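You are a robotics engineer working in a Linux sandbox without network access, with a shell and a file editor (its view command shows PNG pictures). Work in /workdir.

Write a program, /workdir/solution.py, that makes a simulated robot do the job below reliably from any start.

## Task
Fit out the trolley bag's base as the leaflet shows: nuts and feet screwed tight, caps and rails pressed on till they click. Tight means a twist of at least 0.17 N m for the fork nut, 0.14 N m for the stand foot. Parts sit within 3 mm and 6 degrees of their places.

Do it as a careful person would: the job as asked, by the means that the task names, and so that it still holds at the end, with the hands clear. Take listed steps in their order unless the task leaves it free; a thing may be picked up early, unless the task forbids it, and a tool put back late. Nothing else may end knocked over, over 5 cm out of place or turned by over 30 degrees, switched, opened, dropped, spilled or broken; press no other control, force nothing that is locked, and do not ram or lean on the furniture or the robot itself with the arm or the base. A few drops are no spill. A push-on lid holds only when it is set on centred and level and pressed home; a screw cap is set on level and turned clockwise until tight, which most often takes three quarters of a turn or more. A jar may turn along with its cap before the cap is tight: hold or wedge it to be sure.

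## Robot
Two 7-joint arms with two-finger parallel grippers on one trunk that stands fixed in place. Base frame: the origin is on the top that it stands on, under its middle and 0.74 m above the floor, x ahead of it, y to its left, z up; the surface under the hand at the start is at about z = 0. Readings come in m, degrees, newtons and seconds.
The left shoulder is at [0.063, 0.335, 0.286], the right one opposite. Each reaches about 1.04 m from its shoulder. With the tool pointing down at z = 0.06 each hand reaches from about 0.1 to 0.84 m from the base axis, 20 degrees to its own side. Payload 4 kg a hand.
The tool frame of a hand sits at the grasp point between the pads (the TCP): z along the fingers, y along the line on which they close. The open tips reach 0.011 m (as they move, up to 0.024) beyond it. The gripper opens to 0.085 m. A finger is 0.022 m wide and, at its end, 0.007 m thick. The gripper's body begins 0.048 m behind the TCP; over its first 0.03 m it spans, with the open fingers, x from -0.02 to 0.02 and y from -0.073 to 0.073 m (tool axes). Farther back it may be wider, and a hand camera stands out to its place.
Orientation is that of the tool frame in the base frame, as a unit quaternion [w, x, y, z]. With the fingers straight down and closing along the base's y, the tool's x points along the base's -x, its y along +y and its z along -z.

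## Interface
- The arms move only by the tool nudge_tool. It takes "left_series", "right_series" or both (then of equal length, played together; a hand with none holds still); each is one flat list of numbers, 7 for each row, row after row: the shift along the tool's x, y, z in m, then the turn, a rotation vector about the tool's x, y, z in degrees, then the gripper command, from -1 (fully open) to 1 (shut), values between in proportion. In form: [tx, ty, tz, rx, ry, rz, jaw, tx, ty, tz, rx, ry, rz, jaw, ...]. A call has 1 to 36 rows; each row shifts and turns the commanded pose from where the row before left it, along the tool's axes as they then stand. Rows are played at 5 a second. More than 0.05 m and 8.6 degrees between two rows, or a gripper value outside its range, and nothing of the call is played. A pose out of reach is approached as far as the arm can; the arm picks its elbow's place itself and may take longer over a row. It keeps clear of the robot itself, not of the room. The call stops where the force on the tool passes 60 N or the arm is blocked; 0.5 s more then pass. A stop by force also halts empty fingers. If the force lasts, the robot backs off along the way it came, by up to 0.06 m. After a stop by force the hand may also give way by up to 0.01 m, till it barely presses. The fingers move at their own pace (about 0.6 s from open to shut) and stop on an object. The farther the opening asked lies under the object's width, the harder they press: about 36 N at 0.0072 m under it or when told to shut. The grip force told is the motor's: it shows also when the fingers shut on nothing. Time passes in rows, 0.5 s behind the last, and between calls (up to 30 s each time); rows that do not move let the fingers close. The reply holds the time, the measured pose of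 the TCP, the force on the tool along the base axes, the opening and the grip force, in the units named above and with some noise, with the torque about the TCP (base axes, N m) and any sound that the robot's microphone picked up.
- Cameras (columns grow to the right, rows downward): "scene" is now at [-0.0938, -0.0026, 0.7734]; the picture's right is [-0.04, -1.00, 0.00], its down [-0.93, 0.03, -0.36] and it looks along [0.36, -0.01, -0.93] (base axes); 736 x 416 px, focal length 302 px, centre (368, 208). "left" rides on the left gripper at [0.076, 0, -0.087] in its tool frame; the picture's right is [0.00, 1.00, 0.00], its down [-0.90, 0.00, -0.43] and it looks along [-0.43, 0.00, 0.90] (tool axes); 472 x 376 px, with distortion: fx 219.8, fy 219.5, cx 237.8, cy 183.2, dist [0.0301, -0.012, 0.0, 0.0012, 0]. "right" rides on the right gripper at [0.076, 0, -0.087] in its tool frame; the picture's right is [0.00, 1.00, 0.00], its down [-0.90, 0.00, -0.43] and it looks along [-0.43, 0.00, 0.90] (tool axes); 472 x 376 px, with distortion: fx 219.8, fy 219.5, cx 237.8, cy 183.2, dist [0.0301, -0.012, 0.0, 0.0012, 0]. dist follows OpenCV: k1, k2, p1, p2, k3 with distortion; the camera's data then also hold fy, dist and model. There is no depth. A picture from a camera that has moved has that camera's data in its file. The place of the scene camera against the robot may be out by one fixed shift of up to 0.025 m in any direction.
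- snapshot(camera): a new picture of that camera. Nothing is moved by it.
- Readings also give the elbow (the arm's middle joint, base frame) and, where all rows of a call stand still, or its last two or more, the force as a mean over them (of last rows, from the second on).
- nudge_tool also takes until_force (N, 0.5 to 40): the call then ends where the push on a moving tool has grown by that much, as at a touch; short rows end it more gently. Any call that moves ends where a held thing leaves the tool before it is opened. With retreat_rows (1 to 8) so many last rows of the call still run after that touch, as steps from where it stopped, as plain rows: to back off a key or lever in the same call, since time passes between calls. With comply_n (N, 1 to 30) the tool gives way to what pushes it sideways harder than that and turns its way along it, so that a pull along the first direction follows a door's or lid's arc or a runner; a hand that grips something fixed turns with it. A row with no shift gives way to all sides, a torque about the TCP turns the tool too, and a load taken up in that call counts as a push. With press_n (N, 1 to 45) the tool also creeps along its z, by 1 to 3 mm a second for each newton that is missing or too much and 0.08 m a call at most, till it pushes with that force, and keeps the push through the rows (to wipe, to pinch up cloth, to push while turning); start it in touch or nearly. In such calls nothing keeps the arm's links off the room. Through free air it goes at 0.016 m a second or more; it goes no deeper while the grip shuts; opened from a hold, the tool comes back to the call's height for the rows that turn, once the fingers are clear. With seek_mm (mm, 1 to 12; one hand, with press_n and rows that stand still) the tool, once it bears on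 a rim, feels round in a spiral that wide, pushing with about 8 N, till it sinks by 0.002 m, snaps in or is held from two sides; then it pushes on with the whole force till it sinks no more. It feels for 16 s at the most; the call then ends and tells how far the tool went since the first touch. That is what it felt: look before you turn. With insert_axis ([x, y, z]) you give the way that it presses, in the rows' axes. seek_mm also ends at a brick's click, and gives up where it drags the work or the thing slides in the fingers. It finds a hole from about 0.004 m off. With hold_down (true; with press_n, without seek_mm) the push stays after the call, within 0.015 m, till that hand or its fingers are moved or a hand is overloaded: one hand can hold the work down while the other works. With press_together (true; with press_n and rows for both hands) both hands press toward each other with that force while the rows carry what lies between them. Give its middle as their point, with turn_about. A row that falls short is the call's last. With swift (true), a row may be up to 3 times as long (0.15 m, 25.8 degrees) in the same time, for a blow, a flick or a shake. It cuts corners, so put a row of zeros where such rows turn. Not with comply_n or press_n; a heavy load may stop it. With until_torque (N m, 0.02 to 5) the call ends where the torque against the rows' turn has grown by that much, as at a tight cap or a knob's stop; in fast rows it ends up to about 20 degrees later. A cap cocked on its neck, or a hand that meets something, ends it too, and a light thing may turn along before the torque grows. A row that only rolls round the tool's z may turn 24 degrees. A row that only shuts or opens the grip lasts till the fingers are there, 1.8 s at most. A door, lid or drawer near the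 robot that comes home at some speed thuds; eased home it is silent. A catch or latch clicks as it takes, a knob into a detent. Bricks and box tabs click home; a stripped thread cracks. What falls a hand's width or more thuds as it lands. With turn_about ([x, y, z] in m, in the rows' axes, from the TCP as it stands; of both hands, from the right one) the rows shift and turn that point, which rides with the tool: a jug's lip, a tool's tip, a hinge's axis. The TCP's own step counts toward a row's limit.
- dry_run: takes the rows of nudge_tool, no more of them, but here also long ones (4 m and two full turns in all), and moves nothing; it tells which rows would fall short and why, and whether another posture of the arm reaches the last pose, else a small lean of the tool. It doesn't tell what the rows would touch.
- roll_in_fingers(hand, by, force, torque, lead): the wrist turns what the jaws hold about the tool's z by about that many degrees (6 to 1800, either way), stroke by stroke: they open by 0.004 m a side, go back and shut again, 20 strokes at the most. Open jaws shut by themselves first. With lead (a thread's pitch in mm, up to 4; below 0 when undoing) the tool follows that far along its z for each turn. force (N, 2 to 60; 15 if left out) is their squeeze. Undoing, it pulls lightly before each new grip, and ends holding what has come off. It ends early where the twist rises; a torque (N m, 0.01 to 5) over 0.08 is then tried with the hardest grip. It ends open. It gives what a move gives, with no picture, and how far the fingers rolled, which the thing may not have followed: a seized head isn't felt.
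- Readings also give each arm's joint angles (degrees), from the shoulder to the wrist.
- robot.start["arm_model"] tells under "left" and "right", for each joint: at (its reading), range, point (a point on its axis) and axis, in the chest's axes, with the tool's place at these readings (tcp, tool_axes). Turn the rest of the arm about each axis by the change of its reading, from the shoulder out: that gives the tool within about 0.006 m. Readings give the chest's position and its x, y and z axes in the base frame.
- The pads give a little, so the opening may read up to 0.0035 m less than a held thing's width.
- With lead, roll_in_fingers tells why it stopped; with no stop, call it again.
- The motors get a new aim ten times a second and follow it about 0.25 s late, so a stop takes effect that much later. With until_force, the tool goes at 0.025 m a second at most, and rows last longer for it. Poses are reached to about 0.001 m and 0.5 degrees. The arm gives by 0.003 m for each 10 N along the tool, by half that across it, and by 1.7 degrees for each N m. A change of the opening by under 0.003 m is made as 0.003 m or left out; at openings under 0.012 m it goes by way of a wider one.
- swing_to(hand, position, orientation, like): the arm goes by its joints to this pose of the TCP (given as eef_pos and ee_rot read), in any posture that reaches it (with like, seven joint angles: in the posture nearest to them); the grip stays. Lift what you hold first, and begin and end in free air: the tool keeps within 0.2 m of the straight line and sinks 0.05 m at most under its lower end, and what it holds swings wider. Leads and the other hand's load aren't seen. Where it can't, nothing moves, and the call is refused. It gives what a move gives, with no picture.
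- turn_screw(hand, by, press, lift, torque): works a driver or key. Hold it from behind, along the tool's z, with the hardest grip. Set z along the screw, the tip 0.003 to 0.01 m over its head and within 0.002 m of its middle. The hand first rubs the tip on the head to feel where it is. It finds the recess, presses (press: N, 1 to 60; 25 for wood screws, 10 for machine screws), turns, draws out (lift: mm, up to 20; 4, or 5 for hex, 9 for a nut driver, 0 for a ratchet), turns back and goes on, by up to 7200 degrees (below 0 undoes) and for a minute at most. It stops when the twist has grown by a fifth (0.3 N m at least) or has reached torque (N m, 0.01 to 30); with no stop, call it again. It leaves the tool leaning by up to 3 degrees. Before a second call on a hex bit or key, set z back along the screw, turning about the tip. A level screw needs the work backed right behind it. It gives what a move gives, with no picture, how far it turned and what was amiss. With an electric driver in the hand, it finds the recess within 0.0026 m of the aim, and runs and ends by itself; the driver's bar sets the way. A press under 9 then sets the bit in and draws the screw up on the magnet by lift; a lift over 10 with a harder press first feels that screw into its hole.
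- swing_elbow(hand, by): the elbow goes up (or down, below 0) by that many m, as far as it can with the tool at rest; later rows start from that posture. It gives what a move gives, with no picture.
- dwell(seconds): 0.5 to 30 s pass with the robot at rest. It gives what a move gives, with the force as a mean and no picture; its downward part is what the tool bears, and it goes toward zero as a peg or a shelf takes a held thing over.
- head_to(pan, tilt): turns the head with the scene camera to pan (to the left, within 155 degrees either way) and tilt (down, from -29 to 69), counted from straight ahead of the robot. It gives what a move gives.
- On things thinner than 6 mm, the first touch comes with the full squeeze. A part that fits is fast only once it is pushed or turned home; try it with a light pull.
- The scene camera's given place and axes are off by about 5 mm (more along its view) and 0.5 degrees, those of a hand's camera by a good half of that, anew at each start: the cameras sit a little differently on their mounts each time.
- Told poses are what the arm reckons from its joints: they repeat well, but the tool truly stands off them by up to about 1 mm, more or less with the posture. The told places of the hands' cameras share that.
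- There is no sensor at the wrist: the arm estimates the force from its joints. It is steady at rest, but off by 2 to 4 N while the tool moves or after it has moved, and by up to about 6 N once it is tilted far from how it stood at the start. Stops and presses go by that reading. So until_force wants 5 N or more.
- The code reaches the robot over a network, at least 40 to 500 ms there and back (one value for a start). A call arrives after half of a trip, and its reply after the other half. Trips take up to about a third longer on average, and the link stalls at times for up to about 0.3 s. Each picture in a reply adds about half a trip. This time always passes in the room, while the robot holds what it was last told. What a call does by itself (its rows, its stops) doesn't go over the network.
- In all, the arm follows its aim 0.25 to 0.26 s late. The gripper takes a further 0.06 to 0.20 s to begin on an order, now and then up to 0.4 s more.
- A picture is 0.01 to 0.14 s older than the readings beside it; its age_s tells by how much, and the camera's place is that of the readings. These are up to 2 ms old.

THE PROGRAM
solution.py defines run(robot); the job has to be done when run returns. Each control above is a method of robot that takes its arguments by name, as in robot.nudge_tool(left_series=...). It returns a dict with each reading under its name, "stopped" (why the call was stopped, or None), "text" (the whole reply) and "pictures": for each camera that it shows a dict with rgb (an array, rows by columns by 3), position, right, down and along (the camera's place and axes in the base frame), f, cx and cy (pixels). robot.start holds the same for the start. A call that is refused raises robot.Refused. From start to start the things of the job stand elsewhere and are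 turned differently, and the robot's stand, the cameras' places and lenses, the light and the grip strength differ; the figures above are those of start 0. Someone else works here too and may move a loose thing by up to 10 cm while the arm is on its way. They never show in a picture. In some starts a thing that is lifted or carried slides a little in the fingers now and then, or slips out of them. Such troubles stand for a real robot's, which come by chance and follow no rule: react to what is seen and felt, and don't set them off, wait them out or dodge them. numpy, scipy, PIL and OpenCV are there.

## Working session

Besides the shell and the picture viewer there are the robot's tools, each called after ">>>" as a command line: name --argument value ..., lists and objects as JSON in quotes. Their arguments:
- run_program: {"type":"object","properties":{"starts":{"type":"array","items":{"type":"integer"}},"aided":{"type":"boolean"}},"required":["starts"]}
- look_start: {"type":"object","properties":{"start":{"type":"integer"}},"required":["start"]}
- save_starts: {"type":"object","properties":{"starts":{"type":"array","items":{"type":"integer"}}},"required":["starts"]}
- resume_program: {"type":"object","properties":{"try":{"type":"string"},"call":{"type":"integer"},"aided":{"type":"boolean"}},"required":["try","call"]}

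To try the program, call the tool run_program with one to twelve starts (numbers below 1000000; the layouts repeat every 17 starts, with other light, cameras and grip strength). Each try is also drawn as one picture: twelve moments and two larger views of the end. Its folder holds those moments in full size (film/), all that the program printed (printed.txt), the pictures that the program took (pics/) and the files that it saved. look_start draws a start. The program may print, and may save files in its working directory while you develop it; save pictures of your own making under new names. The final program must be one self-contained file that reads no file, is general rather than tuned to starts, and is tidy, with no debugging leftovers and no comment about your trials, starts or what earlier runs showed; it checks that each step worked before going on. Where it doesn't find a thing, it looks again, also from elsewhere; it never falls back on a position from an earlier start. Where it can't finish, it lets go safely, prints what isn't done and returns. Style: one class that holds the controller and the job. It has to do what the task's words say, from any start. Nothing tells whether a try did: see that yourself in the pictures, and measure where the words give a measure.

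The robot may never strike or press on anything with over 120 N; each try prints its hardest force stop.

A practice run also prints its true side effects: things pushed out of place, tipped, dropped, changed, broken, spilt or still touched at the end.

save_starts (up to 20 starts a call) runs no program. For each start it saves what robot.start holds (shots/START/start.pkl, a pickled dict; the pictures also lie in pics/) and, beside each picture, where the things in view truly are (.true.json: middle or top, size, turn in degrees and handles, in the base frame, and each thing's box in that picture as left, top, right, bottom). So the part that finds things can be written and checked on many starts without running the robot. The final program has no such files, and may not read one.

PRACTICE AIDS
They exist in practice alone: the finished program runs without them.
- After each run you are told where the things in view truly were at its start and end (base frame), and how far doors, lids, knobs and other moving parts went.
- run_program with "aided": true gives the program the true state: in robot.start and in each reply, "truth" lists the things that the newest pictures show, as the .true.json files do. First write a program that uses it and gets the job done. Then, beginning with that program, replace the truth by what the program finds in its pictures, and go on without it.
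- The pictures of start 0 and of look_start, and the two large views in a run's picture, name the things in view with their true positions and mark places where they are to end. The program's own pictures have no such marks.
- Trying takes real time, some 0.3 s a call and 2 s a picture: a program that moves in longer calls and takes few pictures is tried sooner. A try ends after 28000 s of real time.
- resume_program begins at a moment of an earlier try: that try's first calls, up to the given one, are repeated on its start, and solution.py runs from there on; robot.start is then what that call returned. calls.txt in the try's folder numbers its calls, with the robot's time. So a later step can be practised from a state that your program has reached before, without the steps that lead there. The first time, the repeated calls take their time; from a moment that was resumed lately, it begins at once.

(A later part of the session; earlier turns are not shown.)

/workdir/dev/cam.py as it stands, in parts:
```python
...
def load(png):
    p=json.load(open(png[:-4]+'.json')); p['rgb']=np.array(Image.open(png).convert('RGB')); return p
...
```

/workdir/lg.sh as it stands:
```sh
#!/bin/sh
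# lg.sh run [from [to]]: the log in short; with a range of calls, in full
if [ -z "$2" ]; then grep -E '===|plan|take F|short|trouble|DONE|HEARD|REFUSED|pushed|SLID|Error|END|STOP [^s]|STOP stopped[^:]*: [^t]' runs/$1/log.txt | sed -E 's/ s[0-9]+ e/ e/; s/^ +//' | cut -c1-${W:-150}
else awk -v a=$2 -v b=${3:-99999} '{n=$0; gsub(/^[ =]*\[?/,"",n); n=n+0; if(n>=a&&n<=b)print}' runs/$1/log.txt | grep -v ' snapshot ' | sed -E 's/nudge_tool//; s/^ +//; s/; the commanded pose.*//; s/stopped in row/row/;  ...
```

```bash
cd /workdir && cat > dev/e12b.py <<'E'
import numpy as np, cv2
R=np.load('v/e12.npy')
img=np.full((800,1200,3),255,np.uint8)
for m in range(3):
    r=R[R[:,2]==m]
    for row,(cx,cy,sc) in enumerate(((3,4,130),(5,6,70))):
        o=np.array([200+400*m,200+400*row])
        for t in (-2,-1,0,1,2):
            if abs(t*sc)<200:
                cv2.line(img,(o[0]-190,o[1]+t*sc),(o[0]+190,o[1]+t*sc),(200,200,200),1); cv2.line(img,(o[0]+t*sc,o[1]-190),(o[0]+t*sc,o[1]+190),(200,200,200),1)
        for x in r:
            c=(0,170,0) if x[7]<5.5 else (0,180,255) if x[7]<8 else (0,0,220)
            cv2.circle(img,(int(o[0]+x[cx]*sc),int(o[1]-x[cy]*sc)),5,c,-1)
cv2.imwrite('v/a.png',img)
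print(np.histogram(R[:,7],np.arange(0,15))[0])
E
python3 dev/e12b.py; cat src/f_find.py
```

```text
[ 1 11 31 40 26 18 17 23 22 48 68 31  9  2]
# ---------------------------------------------------------------- telling parts from the bench

SURFACES = np.array([(81, 109, 95), (180, 151, 112), (203, 66, 83)], np.float32)  # mat, wood, pan
COARSE = 4


def ramp(value, low, high):
    return np.clip((value - low) / (high - low), 0, 1)


def widened(mask, pixels):
    return cv2.dilate(mask.astype(np.uint8), cv2.getStructuringElement(cv2.MORPH_ELLIPSE, (2 * pixels + 1,) * 2)) > 0


def redness(view):
    red, green, blue = view.image.transpose(2, 0, 1)
    return ((red > 1.8 * green) & (blue > 0.85 * green)).astype(np.float32)


def spot_pan(view):
    """The pose of the red patch that has the pan's size, or None."""
    _, labels, stats, _ = cv2.connectedComponentsWithStats(redness(view).astype(np.uint8))
    for label in np.flatnonzero(stats[1:, cv2.CC_STAT_AREA] > 1000) + 1:
        points = on_level(view, np.argwhere(labels == label)[:, ::-1], PAN_TOP)[:, :2]
        centre, sides, angle = cv2.minAreaRect(points.astype(np.float32))
        if np.abs(np.sort(sides) - (PAN.high - PAN.low)[:2]).sum() < 0.05:
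            return shift(*centre, PAN_TOP) @ turn(Z, (angle + 90 * (sides[0] > sides[1]) + 90) % 180 - 90)
    return None


def levelled(pan):
    return shift(*pan[:2, 3], PAN_TOP) @ turn(Z, heading(pan[:3, 0]))


def draw(canvas, shape, pixels):
    """Fills the shape's pieces, given the pixels of all its corners."""
    for piece in np.split((pixels * 16).round().astype(np.int32), np.cumsum([len(piece) for piece in shape.pieces[:-1]], dtype=int)):
        cv2.fillConvexPoly(canvas, cv2.convexHull(piece), 1, cv2.LINE_8, 4)
    return canvas


def silhouette(view, shape, pose):
    canvas, corners = np.zeros(view.image.shape[:2], np.uint8), carry(pose, shape.corners)
    if ((corners - view.pose[:3, 3]) @ view.pose[:3, 2]).max() > 0.02:
        draw(canvas, shape, project(view, corners))
    return canvas > 0


def read_colours(view, pan):
    """Marks where the view is blocked, and how much each pixel differs from the bare bench."""
    height, width = view.image.shape[:2]
    grid = np.mgrid[:height // COARSE, :width // COARSE][::-1].reshape(2, -1).T * COARSE + (COARSE - 1) / 2
    eye, rays = view.pose[:3, 3], unit(rays_through(view, grid))

    def hit(shape, pose=pan):
        return first_hit(shape, carry(inverse(pose), eye), rays @ pose[:3, :3])

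    def picture(mask):
        return cv2.resize(mask.reshape(height // COARSE, -1).astype(np.float32), (width, height)) > 0.3

    ground = carry(inverse(pan), on_level(view, grid, 0))[:, :2]
    blocked = ((ground < WORK_AREA.min(0)[:2]) | (ground > WORK_AREA.max(0)[:2])).any(1)
    for solid in ((BACKDROP, pan), *view.hands):
        blocked |= np.isfinite(hit(*solid))
    for start, end, radius in view.links:
        balls = np.linspace(start, end, 2 + int(np.linalg.norm(end - start) / 0.025)) - eye
        blocked |= ((balls ** 2).sum(1) - np.maximum(rays @ balls.T, 0) ** 2 < (radius - 0.007) ** 2).any(1)
    view.blind = widened(picture(blocked), 3).astype(np.uint8)
    on_pan, on_holders = hit(PAN), hit(HOLDERS)
    view.busy = (widened(picture((on_holders < on_pan) | np.isfinite(hit(LETTERING))), 2)
                 | widened(silhouette(view, STUDS, pan), 3))
    surface = np.where(on_pan < on_holders, 2, np.isfinite(np.minimum(hit(BOARD), on_pan)).astype(int))
    smooth = cv2.GaussianBlur(view.image, (0, 0), 0.7)
    shown = ~blocked if (~blocked).sum() > 50 else np.ones(len(grid), bool)
    smooth /= np.median(sample(smooth, grid[shown]) / SURFACES[surface[shown]], axis=0).clip(0.2).astype(np.float32)
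    near = [widened(picture(surface == k), 5) for k in range(3)]
    difference = np.full((height, width), 9, np.float32)
    palette = [(SURFACES[0], near[0], 0.4), (SURFACES[1], near[1], 0.5)]
    palette += [(SURFACES[2] + sheen, near[2], 0.25) for sheen in (-20, 0, 25)]
    palette += [(SURFACES[2] + share * (SURFACES[k] - SURFACES[2]), near[2] & near[k], 0.4)
                for k in (0, 1) for share in (0.25, 0.5, 0.75)]
    for colour, where, shade in palette:
        light = np.clip(smooth[where] @ colour / (colour @ colour), shade, 1.4)[:, None]
        off = np.linalg.norm(smooth[where] / light - colour, axis=1) / np.linalg.norm(colour)
        difference[where] = np.minimum(difference[where], off)
    view.matter, view.tone = ramp(difference, 0.045, 0.105).astype(np.float32), smooth
    view.likeness = {kind.colours: likeness(view, kind.colours) for kind in KINDS}


def likeness(view, colours):
    """For each pixel, from -1 to 1, whether it may show a part of these colours."""
    red, green, blue = view.tone.transpose(2, 0, 1)
    yellow = ramp(1 - blue / (green + 8), 0.4, 0.55) * ramp(green / (red + 8), 0.5, 0.65)
    bright = (red + green + blue) / 3
    fitting = {"yellow": yellow, "shiny": (1 - yellow) * ramp(bright, 25, 75), "grey": (1 - yellow) * ramp(bright, 5, 45) * ramp(bright, 220, 160),
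               "dark": (1 - yellow) * ramp(bright, 150, 80)}[colours]
    bare = 0.35 if colours == "shiny" else 1
    return (view.matter * (1.5 * fitting - 0.5) - bare * (1 - view.matter)).astype(np.float32)


def weigh(view, others):
    """Prepares the view's evidence for parts beyond those that are known."""
    taken = np.zeros(view.blind.shape, bool)
    for shape, pose in others:
        taken |= silhouette(view, shape, pose)
    view.trust = (np.where(view.busy, 0.3, 1) * (view.blind == 0) * ~widened(taken, 2)).astype(np.float32)
    view.evidence = {colours: like * view.trust for colours, like in view.likeness.items()}


def ground_under(pan, points):
    x, y = carry(inverse(pan), points)[:, :2].T
    inside = [(x > shape.low[0]) & (x < shape.high[0]) & (y > shape.low[1]) & (y < shape.high[1]) for shape in (PAN, BOARD)]
    return np.select(inside, (PAN_TOP, BOARD_TOP), 0)


def settled(kind, rest, pose, pan):
    """The pose let down on the bench on that rest, tipping over the board's edge where its middle lies beyond it."""
    middle = carry(pose, kind.skin.mean(0))
    pose = pose_of(middle) @ aligning(pose[:3, :3] @ rest, -Z) @ pose_of(-middle) @ pose
    x, y = carry(inverse(pan), middle)[:2]
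    edges = [(x - BOARD.high[0], Y), (BOARD.low[0] - x, -Y), (y - BOARD.high[1], -X), (BOARD.low[1] - y, X)]
    hinge, best = pan[:3, :3] @ max(edges, key=lambda edge: edge[0])[1], None
    for angle in range(0, 56, 2):
        tipped = pose_of(middle) @ turn(hinge, angle) @ pose_of(-middle) @ pose
        points = carry(tipped, kind.skin)
        lift = (ground_under(pan, points) - points[:, 2]).max()
        if best and lift > best[0] + 0.2 * MM:
            break
        if not best or lift < best[0] - 0.02 * MM:
            best = lift, moved(tipped, Z * lift)
    return best[1]


def stances(kind, rest):
    """The part on this rest at all headings, its middle over the origin."""
    base = aligning(rest, -Z)
    base[:3, 3] = -carry(base, kind.shape.middle)
    base[2, 3] -= carry(base, kind.shape.corners)[:, 2].min()
    poses = [turn(Z, yaw) @ base for yaw in range(0, 360, 15)]
    half = any(apart(poses[0] @ twin, poses[12])[1] < 5 for twin in kind.twins)
    return poses[:1] if kind.round and abs(rest[2]) == 1 else poses[:12] if half else poses


def screen(views, place, kinds, reach):
    """Slides each stance's shadow over the views' evidence near the place; yields the best scores and poses."""
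    cell = 2 * MM
    half, moves = 60, round(reach / cell)
    steps = np.arange(-half - moves, half + moves + 1) * cell
    plane = place + np.stack(np.meshgrid(steps, steps, 0), -1).reshape(-1, 3)
    flattened = []
    for view in views:
        pixels = project(view, plane).reshape(len(steps), -1, 2)
        inside = in_frame(view, pixels, 0)
        flattened.append({colours: sample(evidence, pixels) * inside for colours, evidence in view.evidence.items()})
    for kind in kinds:
        for rest in kind.rests:
            tried = []
            for stance in stances(kind, rest):
                corners, total = carry(stance, kind.shape.corners), 0
                for view, flat in zip(views, flattened):
                    eye = view.pose[:3, 3] - place
                    shadow = (eye + (corners - eye) * (eye[2] / np.maximum(eye[2] - corners[:, 2:], 0.01)))[:, :2]
                    shadow = np.clip(shadow / cell + half, 0, 2 * half)
                    (left, top), (right, bottom) = shadow.min(0).astype(int), shadow.max(0).astype(int) + 1
                    template = draw(np.zeros((bottom - top, right - left), np.float32), kind.shape, shadow - (left, top))
                    total += cv2.matchTemplate(flat[kind.colours][top:bottom + 2 * moves, left:right + 2 * moves],
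                                               template, cv2.TM_CCORR)
                _, score, _, (x, y) = cv2.minMaxLoc(total)
                tried.append((score, moved(stance, place + np.array([x - moves, y - moves, 0]) * cell)))
            while tried:
                score, pose = max(tried, key=lambda entry: entry[0])
                yield score, kind, rest, pose
                tried = [entry for entry in tried if apart(entry[1], pose)[1] > (40 if kind.shape.radius < 0.02 else 130)]


def pixel_size(view, point):
    return np.linalg.norm(point - view.pose[:3, 3]) / view.focal[0]


def scored(fit, kind, views):
    """Adds how well the fitted part explains the views."""
    fit.kind, fit.area, fit.cover = kind, 1e-9, 0
    for view in views:
        inside = silhouette(view, kind.shape, fit.pose)
        fit.area += view.trust[inside].sum()
        fit.cover += view.evidence[kind.colours][inside].sum()
    fit.score = fit.cover + 12 * (fit.agreed - 0.4 * fit.length)
    return fit


def plausible(fit):
    return fit.cover > max(0.15, 0.85 - fit.share) * fit.area and fit.share > 0.35 and fit.score > 60


def examine(kind, pose, views, pan, others, rest=None, spreads=(10, 10, 1, 0.7, 0.7, 15), slack=0.008, rounds=2):
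    """Fits a part near the pose; given a rest, it lies on the bench with that side down."""
    middle = carry(pose, kind.shape.middle)
    reach = np.clip(slack / min(pixel_size(view, middle) for view in views), 3, 14)
    for _ in range(rounds):
        if rest is not None:
            pose = settled(kind, rest, pose, pan)
        fit = refine(kind.shape, pose, views, (reach, max(2, reach / 2)), (pose, stiffness(spreads)), others)
        pose, reach = fit.pose, max(2, reach / 3)
    fit.rest, fit.cradle = rest, None
    return scored(fit, kind, views)


def examine_cradle(kind, cradle, views, pan, others):
    """Fits a part that lies in this cradle, where it can only slide and yaw a little."""
    fit = examine(kind, pan @ cradle, views, pan, others, spreads=(0.3, 0.3, 0.01, 0.01, 0.01, 0.05))
    fit.cradle = cradle
    return fit


def identify(views, place, pan, others, kinds=KINDS, reach=0.036):
    """The fits of the parts that may lie near the place."""
    def best_first(fits):
        return sorted(fits, key=lambda fit: -fit.score)

    place = np.r_[place[:2], ground_under(pan, [place])]
    ranked = sorted(screen(views, place, kinds, reach), key=lambda entry: -entry[0])
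    rough = best_first(examine(kind, pose, views, pan, others, rest, slack=kind.shape.radius / 6 + 0.002, rounds=1)
                       for score, kind, rest, pose in ranked[:30] if score > 0.55 * ranked[0][0] > 0)
    fits = [examine(fit.kind, fit.pose, views, pan, others, fit.rest, slack=0.003) for fit in rough[:7]]
    for fit in fits:
        fit.score -= 0.12 * abs(fit.score) * (fit.rest @ fit.kind.rests[0] < 0.99)
    for kind, pose in CRADLES:
        if kind in kinds and np.linalg.norm(carry(pan @ pose, kind.shape.middle)[:2] - place[:2]) < reach + 0.01:
            fits.append(examine_cradle(kind, pose, views, pan, others))
            fits[-1].score *= 1.5
    for fit in best_first(fits)[:2]:
        points = carry(fit.pose, fit.kind.skin)
        props = [(HOLDERS, pan), (STUDS, pan), *others[1:]]
        if fit.share < 0.65 and fit.cradle is None and (np.ptp(ground_under(pan, np.vstack([points + 0.004 * way for way in (X, -X, Y, -Y)]))) > 0
                                 or any(gap_to(*prop, points, 0.004) < 0.004 for prop in props)
                                 or any(along_segment(a, b, points).min() < radius + 0.004 for a, b, radius in views[0].links)):
            fits.append(examine(fit.kind, fit.pose, views, pan, others, spreads=(5, 5, 4, 15, 15, 15), rounds=3))
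            fits[-1].score -= 0.1 * abs(fits[-1].score) + 80
    return fits


def visible(view, points, others):
    """Which of the points the view shows."""
    pixels = project(view, points)
    seen = in_frame(view, pixels) & (sample(view.blind, pixels) == 0)
    for shape, pose in others:
        eye = carry(inverse(pose), view.pose[:3, 3])
        seen &= first_hit(shape, eye, carry(inverse(pose), points) - eye) > 0.995
    return seen


def blobs(view, pan):
    """The places where the view shows matter that no known part explains, the largest first."""
    mask = cv2.morphologyEx((view.matter * view.trust > 0.5).astype(np.uint8), cv2.MORPH_OPEN, np.ones((3, 3), np.uint8))
    depth = cv2.distanceTransform(mask, cv2.DIST_L2, 3)
    count, labels = cv2.connectedComponents(mask)
    inland = ~widened(np.pad(view.blind[1:-1, 1:-1], 1, constant_values=1), 7)
    found = []
    for label in np.flatnonzero(np.bincount(labels[inland], minlength=count)[1:] >= 12) + 1:
        pixels = np.argwhere(labels == label)[:, ::-1]
        depths = depth[labels == label]
        core = pixels[depths.argmax()]
        level = ground_under(pan, on_level(view, core, PAN_TOP + 0.008))[0]
        if level < PAN_TOP:
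            level = min(BOARD_TOP, ground_under(pan, on_level(view, core, BOARD_TOP + 0.01))[0])
        points = on_level(view, pixels, level + 0.012)
        size = pixel_size(view, points[depths.argmax()])
        near = points[np.linalg.norm(points - points[depths.argmax()], axis=1) < 0.045]
        if depths.max() * size > 3 * MM and len(near) * size ** 2 > 90 * MM ** 2:
            found.append((len(near) * size ** 2, near.mean(0)))
    return [place for _, place in sorted(found, key=lambda entry: -entry[0])]


def righting_angle(kind, rest):
    """How far the part may be tipped off this rest and still surely fall back; rolling doesn't count."""
    upright = aligning(rest, -Z)
    corners = carry(upright, kind.shape.corners - kind.skin.mean(0))
    height, rolls = -corners[:, 2].min(), kind.round and abs(rest[2]) < 0.9
    footprint, axis = corners[corners[:, 2] < 0.6 * MM - height], heading(upright[:3, 2])
    width = min((footprint @ turn(Z, axis + angle)[:3, 0]).max() for angle in range(0, 360, 180 if rolls else 15))
    return max(0, math.degrees(math.atan2(width, height)) - 7)
```

View /workdir/v/a.png

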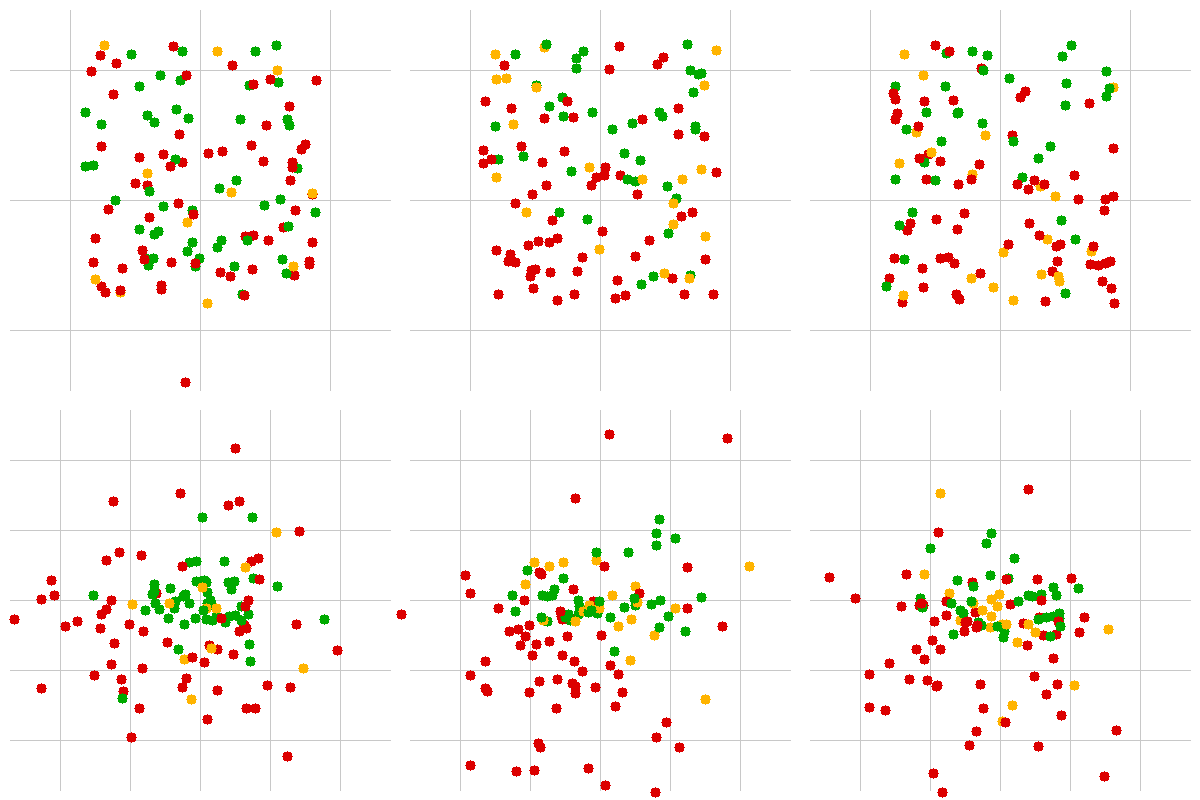

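```bash
cd /workdir && python3 - <<'E'
import numpy as np
np.set_printoptions(precision=2,suppress=True,linewidth=150)
R=np.load('v/e12.npy')
for n in np.unique(R[:,0]):
    r=R[(R[:,0]==n)&(R[:,2]==0)]
    for ok in (0,1):
        q=r[(r[:,7]<5.5)==ok]
        if len(q): print(int(n),ok,len(q),'err mean',(q[:,5:7]-q[:,3:5]).mean(0),'sd',(q[:,5:7]-q[:,3:5]).std(0),'got mean',q[:,5:7].mean(0),'sd',q[:,5:7].std(0))
E
W=170 ./lg.sh 019_start3 150 260 | grep -v 'pan \|standoff' | head -120
```

```text
0 0 9 err mean [-0.3  -0.27] sd [0.46 1.  ] got mean [-0.33 -0.1 ] sd [0.84 1.25]
0 1 6 err mean [-0.02  0.36] sd [0.37 0.29] got mean [ 0.1  -0.05] sd [0.29 0.24]
1 0 7 err mean [ 0.31 -0.36] sd [0.65 0.73] got mean [ 0.54 -0.3 ] sd [0.78 0.77]
1 1 8 err mean [0.16 0.08] sd [0.45 0.53] got mean [0.07 0.09] sd [0.38 0.47]
2 0 7 err mean [ 0.51 -0.2 ] sd [0.33 0.6 ] got mean [ 0.42 -0.25] sd [0.45 0.81]
2 1 8 err mean [ 0.2  -0.38] sd [0.4  0.46] got mean [-0.05  0.27] sd [0.32 0.25]
3 0 15 err mean [-0.91 -0.31] sd [0.85 0.44] got mean [-0.97 -0.46] sd [1.   0.56]
5 0 7 err mean [0.51 0.18] sd [0.51 1.18] got mean [0.75 0.43] sd [0.65 1.45]
5 1 8 err mean [ 0.25 -0.44] sd [0.68 0.55] got mean [ 0.35 -0.23] sd [0.8  0.75]
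6 0 10 err mean [-0.93 -0.58] sd [0.76 0.36] got mean [-0.68 -0.52] sd [0.86 0.73]
6 1 5 err mean [-0.21 -0.16] sd [0.23 0.19] got mean [-0.08 -0.08] sd [0.54 0.16]
7 0 10 err mean [-0.06 -0.66] sd [0.47 0.64] got mean [-0.14 -0.55] sd [0.7  1.01]
7 1 5 err mean [-0.07 -0.44] sd [0.54 0.35] got mean [-0.26 -0.04] sd [0.46 0.12]
10 0 5 err mean [-0.67 -0.62] sd [0.68 0.32] got mean [-0.8  -0.17] sd [1.33 0.59]
10 1 9 err mean [-0.12 -0.28] sd [0.49 0.6 ] got mean [ 0.06 -0.09] sd [0.73 0.25]
150 t472   l[352.1 277.3  92.8] l0 y0 w17.8 F[1 0 1] H[-0.9 -0.3  0.8]t90
152 t473   l[352.4 279.9  91.7] l0 y0 w17.8 F[ 0 -1 -1] H[-0.5  0.4 -0.3]t90
153 t478   l[352.7 292.8  91.6] l0 y0 w17.8 F[ 1 -1  2] H[-0.4  0.1  0.6]t90
154 t479  {'until_force': 6} l[352.8 296.5  91.8] l0 y0 w17.8 F[ 0 -2  0] H[-0.  -0.  -0.2]t90
[155] EXP 1 1 -0.1951 -0.7296 -0.3565 -1.2355 10.2551 9.8028 -1.2268
156 t480   l[352.1 279.9  91.7] l0 y0 w17.8 F[0 0 0] H[-0.5 -0.4 -0.3]t90
157 t482   l[353.1 280.6 155.3] l0 y0 w17.8 F[1 0 1] H[-0.2 -0.3  0.3]t90
158 t483   l[352.2 393.5 154.4] l0 y0 w17.8 F[ 1 -1  1] H[-0.1 -0.4  0.4]t90
159 t485   l[352.5 393.8  92.6] l0 y0 w17.8 F[0 0 0] H[-0.4  0.3 -0.4]t90
160 t487  {'until_force': 6} l[352.2 363.6  92.6] l0 y0 w17.8 F[1 2 0] H[-0.2 -0.5  0.6]t90 STOP row 9: touch
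161 t488   l[352.6 392.4  92.5] l0 y0 w17.8 F[0 0 0] H[0.  0.2 0.5]t89
162 t490   l[351.9 392.9 155.3] l0 y0 w17.8 F[ 0 -1  0] H[-0.5 -0.1  0.3]t90
163 t492   l[352.5 276.2 155. ] l0 y0 w17.8 F[1 1 2] H[-0.7  0.2 -0. ]t89
164 t493   l[352.3 276.8  92.4] l0 y0 w17.8 F[1 0 1] H[-0.3  0.4  0.4]t89
166 t495   l[352.  279.6  91.8] l0 y0 w17.8 F[ 0 -1  0] H[-0.1 -0.3 -0.3]t89
167 t499   l[352.1 289.1  92.5] l0 y0 w17.8 F[1 0 3] H[-0.7 -0.4  0.5]t89
168 t500  {'until_force': 6} l[352.4 295.5  92.8] l0 y0 w17.8 F[ 0 -2  3] H[-0.   0.3 -0.2]t89
[169] EXP 2 2 0.4571 -0.6292 -0.1262 -0.2355 7.5138 8.2295 -0.6498
170 t502   l[351.5 279.9  91.3] l0 y0 w17.8 F[1 0 2] H[-0.4  0.2  0.3]t89
171 t503   l[352.7 279.  155.4] l0 y0 w17.8 F[1 1 0] H[-0.5  0.   0.4]t89
172 t504   l[352.  392.9 154.9] l0 y0 w17.8 F[0 0 2] H[-0.4 -0.3 -0.1]t89
173 t506   l[351.8 392.2  92.9] l0 y0 w17.8 F[ 1 -1  1] H[-0.7 -0.  -0.1]t89
174 t508  {'until_force': 6} l[352.1 371.4  92.7] l0 y0 w17.8 F[0 1 0] H[-0.9 -0.3  0.7]t89 STOP row 8: touch
175 t509   l[352.  393.4  92.5] l0 y0 w17.8 F[0 0 0] H[-0.9 -0.3  0.5]t89
176 t510   l[352.  393.6 155. ] l0 y0 w17.8 F[0 0 0] H[-1.1 -0.2 -0. ]t89
177 t512   l[352.3 277.2 154.8] l0 y0 w17.8 F[0 1 1] H[-0.7 -0.5 -0.2]t89
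178 t513   l[352.7 277.5  92.1] l0 y0 w17.8 F[ 1 -1  1] H[-0.   0.1  0.1]t89
180 t515   l[353.9 279.7  92.6] l0 y0 w17.8 F[1 0 0] H[-0.2 -0.1 -0.4]t89
181 t517  {'until_force': 6} l[353.9 296.3  92.9] l0 y0 w17.8 F[ 0 -4  1] H[-0.8 -0.2 -0.1]t89
[182] EXP 3 0 -0.7026 -0.0712 -1.3336 -0.1355 9.6969 10.0765 -1.4667
183 t518   l[353.3 279.3  92.9] l0 y0 w17.8 F[1 2 0] H[ 0.2 -0.5 -0.1]t89
184 t520   l[353.9 280.  154.6] l0 y0 w17.8 F[0 0 0] H[-0.5 -0.1  0.6]t89
185 t521   l[352.5 393.4 154.1] l0 y0 w17.8 F[ 0 -1  1] H[0.1 0.3 0.1]t89
186 t523   l[352.6 392.6  92.2] l0 y0 w17.8 F[ 1 -1  1] H[-0.1  0.2  0.2]t89
187 t525  {'until_force': 6} l[352.6 363.2  92.2] l0 y0 w17.8 F[0 1 1] H[-0.7  0.2  0.2]t89 STOP row 9: touch
188 t526   l[352.7 392.6  92.3] l0 y0 w17.8 F[1 0 0] H[-0.1  0.1  0.3]t89
189 t528   l[352.5 392.8 154.6] l0 y0 w17.8 F[1 0 0] H[-0.3  0.3  0.6]t89
190 t530   l[352.8 275.4 154.4] l0 y0 w17.8 F[1 0 1] H[-0.9 -0.   0.4]t89
191 t531   l[352.9 277.1  92.5] l0 y0 w17.8 F[1 0 0] H[-0.6 -0.1  0.5]t89
193 t532   l[352.8 279.   91.8] l0 y0 w17.8 F[ 1 -1  0] H[-0.5 -0.   0.8]t89
194 t537   l[352.7 292.   91.6] l0 y0 w17.8 F[ 1 -1  2] H[-0.5  0.1  0.6]t89
195 t538  {'until_force': 6} l[353.  295.7  91.7] l0 y0 w17.8 F[ 1 -2  0] H[-0.2 -0.3 -0.3]t89
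[196] EXP 4 1 0.2708 -0.4333 -0.3562 -1.3355 10.8438 11.1269 -1.0305
197 t540   l[352.9 279.7  91.8] l0 y0 w17.8 F[0 0 1] H[-0.2 -0.1  0.8]t89
198 t541   l[353.1 279.1 155. ] l0 y0 w17.8 F[1 0 0] H[-0.6 -0.3 -0. ]t89
199 t543   l[352.4 392.5 154.2] l0 y0 w17.8 F[ 1 -1  0] H[-0.   0.4  0.2]t89
200 t544   l[352.9 392.8  92.4] l0 y0 w17.8 F[ 2 -1  1] H[-0.4 -0.1  0.4]t89
201 t547  {'until_force': 6} l[353.6 363.1  92.7] l0 y0 w17.8 F[1 2 1] H[-0.6  0.1 -0.3]t89 STOP row 9: touch
202 t548   l[352.  393.1  92.6] l0 y0 w17.8 F[ 1 -1  0] H[-0.6 -0.2 -0.4]t89
203 t549   l[352.5 393.1 154.8] l0 y0 w17.8 F[0 0 0] H[-0.6  0.3 -0.2]t89
204 t551   l[324.1 253.9 154.8] l0 y0 w17.8 F[0 0 0] H[-0.4 -0.3 -0.2]t89
205 t553   l[324.1 254.7  76.2] l0 y0 w17.8 F[1 0 1] H[-0.3 -0.4  0.2]t89
206 t555  {'until_force': 6} l[324.2 254.5  67. ] l0 y0 w17.8 F[1 0 1] H[-0.  -0.4 -0. ]t89 STOP row 7: touch
[207]   held share 0.7165 109.2923
[207]   held [ 0.3 -0.   0. ] [-0.    0.01  0.01] true-est [-0.4 -0.3  0. ] yaw-176.0 tilt89
208 t557   l[324.1 254.5 154.9] l0 y0 w17.8 F[ 1 -1  0] H[-0.3  0.7 -0.1]t89
209 t558   l[353.4 277.1 154.5] l0 y0 w17.8 F[-1 -1  1] H[-0.9 -0.5  0.5]t89
210 t560   l[352.6 275.9  93.2] l0 y0 w17.8 F[0 0 0] H[-0.7  0.3  0.2]t89
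212 t561   l[352.6 279.1  93.5] l0 y0 w17.8 F[1 0 0] H[-0.9  0.3  0.5]t89
213 t565   l[352.7 288.4  93.1] l0 y0 w17.8 F[0 0 2] H[-1.2  0.1  0.1]t89
214 t566  {'until_force': 6} l[352.5 295.7  93. ] l0 y0 w17.8 F[ 2 -2  0] H[-0.5  0.3 -0. ]t89
[215] EXP 5 2 0.1744 0.1767 0.2642 -0.0197 4.0906 3.8025 -1.5657
216 t568   l[352.3 279.   92.8] l0 y0 w17.8 F[0 0 0] H[-0.8  0.5 -0.2]t89
217 t569   l[352.5 279.  155.3] l0 y0 w17.8 F[0 0 0] H[-0.7  0.3  0.3]t89
218 t571   l[352.5 392.4 154.9] l0 y0 w17.8 F[ 1 -1  0] H[-1.1  0.4 -0.1]t89
219 t572   l[352.9 392.1  92.9] l0 y0 w17.8 F[0 0 1] H[-0.8 -0.1  0.9]t89
220 t575  {'until_force': 6} l[352.9 363.   93.1] l0 y0 w17.8 F[0 2 1] H[-0.8 -0.   0.1]t89 STOP row 9: touch
221 t576   l[353.3 392.4  93.1] l0 y0 w17.8 F[0 0 0] H[-1.1 -0.4  0.1]t89
222 t577   l[352.7 392.1 155.3] l0 y0 w17.8 F[1 0 1] H[-0.8  0.1  0.3]t89
223 t579   l[353.2 276.2 154.8] l0 y0 w17.8 F[1 0 0] H[-1.  -0.3 -0.2]t89
224 t580   l[352.8 276.1  92.3] l0 y0 w17.8 F[1 0 1] H[-0.8  0.   0.3]t89
226 t582   l[352.3 279.1  92.7] l0 y0 w17.8 F[1 0 0] H[-0.8 -0.5  0.7]t89
227 t584  {'until_force': 6} l[352.7 296.1  92.9] l0 y0 w17.8 F[ 1 -2  1] H[-0.8  0.1 -0.1]t89
[228] EXP 6 0 0.8690 0.0506 0.0918 -0.1197 6.9389 7.4433 -1.8417
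229 t585   l[352.4 279.   93. ] l0 y0 w17.8 F[1 0 0] H[-0.8  0.5 -0. ]t89
230 t586   l[352.6 279.3 155.4] l0 y0 w17.8 F[0 0 0] H[-1.   0.2  0.4]t89
231 t588   l[352.5 392.4 154.5] l0 y0 w17.8 F[ 0 -1  1] H[-0.1  0.4  0.5]t89
232 t590   l[352.7 392.3  92.8] l0 y0 w17.8 F[ 1 -1  1] H[-1.1  0.2  0.8]t89
233 t592  {'until_force': 6} l[353.  363.2  93.2] l0 y0 w17.8 F[0 2 0] H[-1.  -0.1  0.2]t89 STOP row 9: touch
234 t593   l[353.4 391.9  93.5] l0 y0 w17.8 F[ 1  0 -1] H[-0.7 -0.5  0.5]t89
235 t595   l[352.8 391.9 154.9] l0 y0 w17.8 F[0 0 0] H[-0.6  0.  -0.1]t89
236 t596   l[353.4 275.5 154.3] l0 y0 w17.8 F[0 0 0] H[-1.3 -0.5  0.3]t89
237 t598   l[353.5 276.2  92.3] l0 y0 w17.8 F[0 0 0] H[-1.  -0.6  0.3]t89
239 t599   l[354.2 278.8  92. ] l0 y0 w17.8 F[ 0 -2  0] H[-0.5 -0.4 -0. ]t89
240 t604   l[354.5 291.5  91.6] l0 y0 w17.8 F[ 1 -1  1] H[-1.2 -0.7  0.6]t89
241 t605  {'until_force': 6} l[353.8 295.6  91.7] l0 y0 w17.8 F[ 1 -3  0] H[-1.3  0.   0.7]t89
[242] EXP 7 1 -0.5302 -0.5389 -1.0074 -1.3197 10.7707 11.3005 -1.1380
243 t607   l[353.9 279.1  92.7] l0 y0 w17.8 F[1 1 1] H[-0.9 -0.1  0.7]t89
244 t608   l[353.3 279.6 155.3] l0 y0 w17.8 F[ 0 -1  1] H[-0.4  0.6  0.3]t89
245 t610   l[353.3 392.2 154.7] l0 y0 w17.8 F[ 0 -1  1] H[-1.  -0.4  0.7]t89
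246 t611   l[353.2 392.6  92.6] l0 y0 w17.8 F[0 0 1] H[-0.3 -0.4  0.6]t89
247 t614  {'until_force': 6} l[353.3 371.3  92.6] l0 y0 w17.8 F[0 2 1] H[-1.1  0.6  0.6]t89 STOP row 8: touch
248 t614   l[353.7 392.8  92.5] l0 y0 w17.8 F[ 1 -1  1] H[-0.5  0.1  0.5]t89
249 t616   l[353.3 392.4 155.3] l0 y0 w17.8 F[ 1 -1  0] H[-1.1  0.5  0.3]t89
250 t618   l[353.6 275.9 154.8] l0 y0 w17.8 F[0 1 0] H[-0.7  0.3  0.8]t89
251 t619   l[353.3 276.3  92.7] l0 y0 w17.8 F[0 0 1] H[-1.1 -0.4  0.7]t89
253 t620   l[353.  279.5  91.9] l0 y0 w17.8 F[1 0 1] H[-1.3 -0.1  0.9]t89
254 t624   l[353.1 288.8  92.7] l0 y0 w17.8 F[0 0 4] H[-0.5 -0.2  0.7]t89
255 t626  {'until_force': 6} l[352.6 295.6  93.1] l0 y0 w17.8 F[ 0 -3  3] H[-0.4  0.2  0.1]t89
[256] EXP 8 2 0.7016 -0.3931 -0.0024 0.0803 7.8855 8.6158 -1.3357
257 t627   l[352.4 279.2  91.4] l0 y0 w17.8 F[0 0 0] H[-1.  -0.5  0.4]t89
258 t628   l[352.1 279.2 154.5] l0 y0 w17.8 F[ 1  0 -1] H[-0.9 -0.3  0.5]t89
259 t630   l[352.3 392.3 154. ] l0 y1 w17.8 F[ 1 -1  0] H[-1.  -0.4 -0. ]t89
260 t632   l[352.4 392.3  92.5] l0 y0 w17.8 F[ 0 -1  1] H[-1.   0.4  0.5]t89
```

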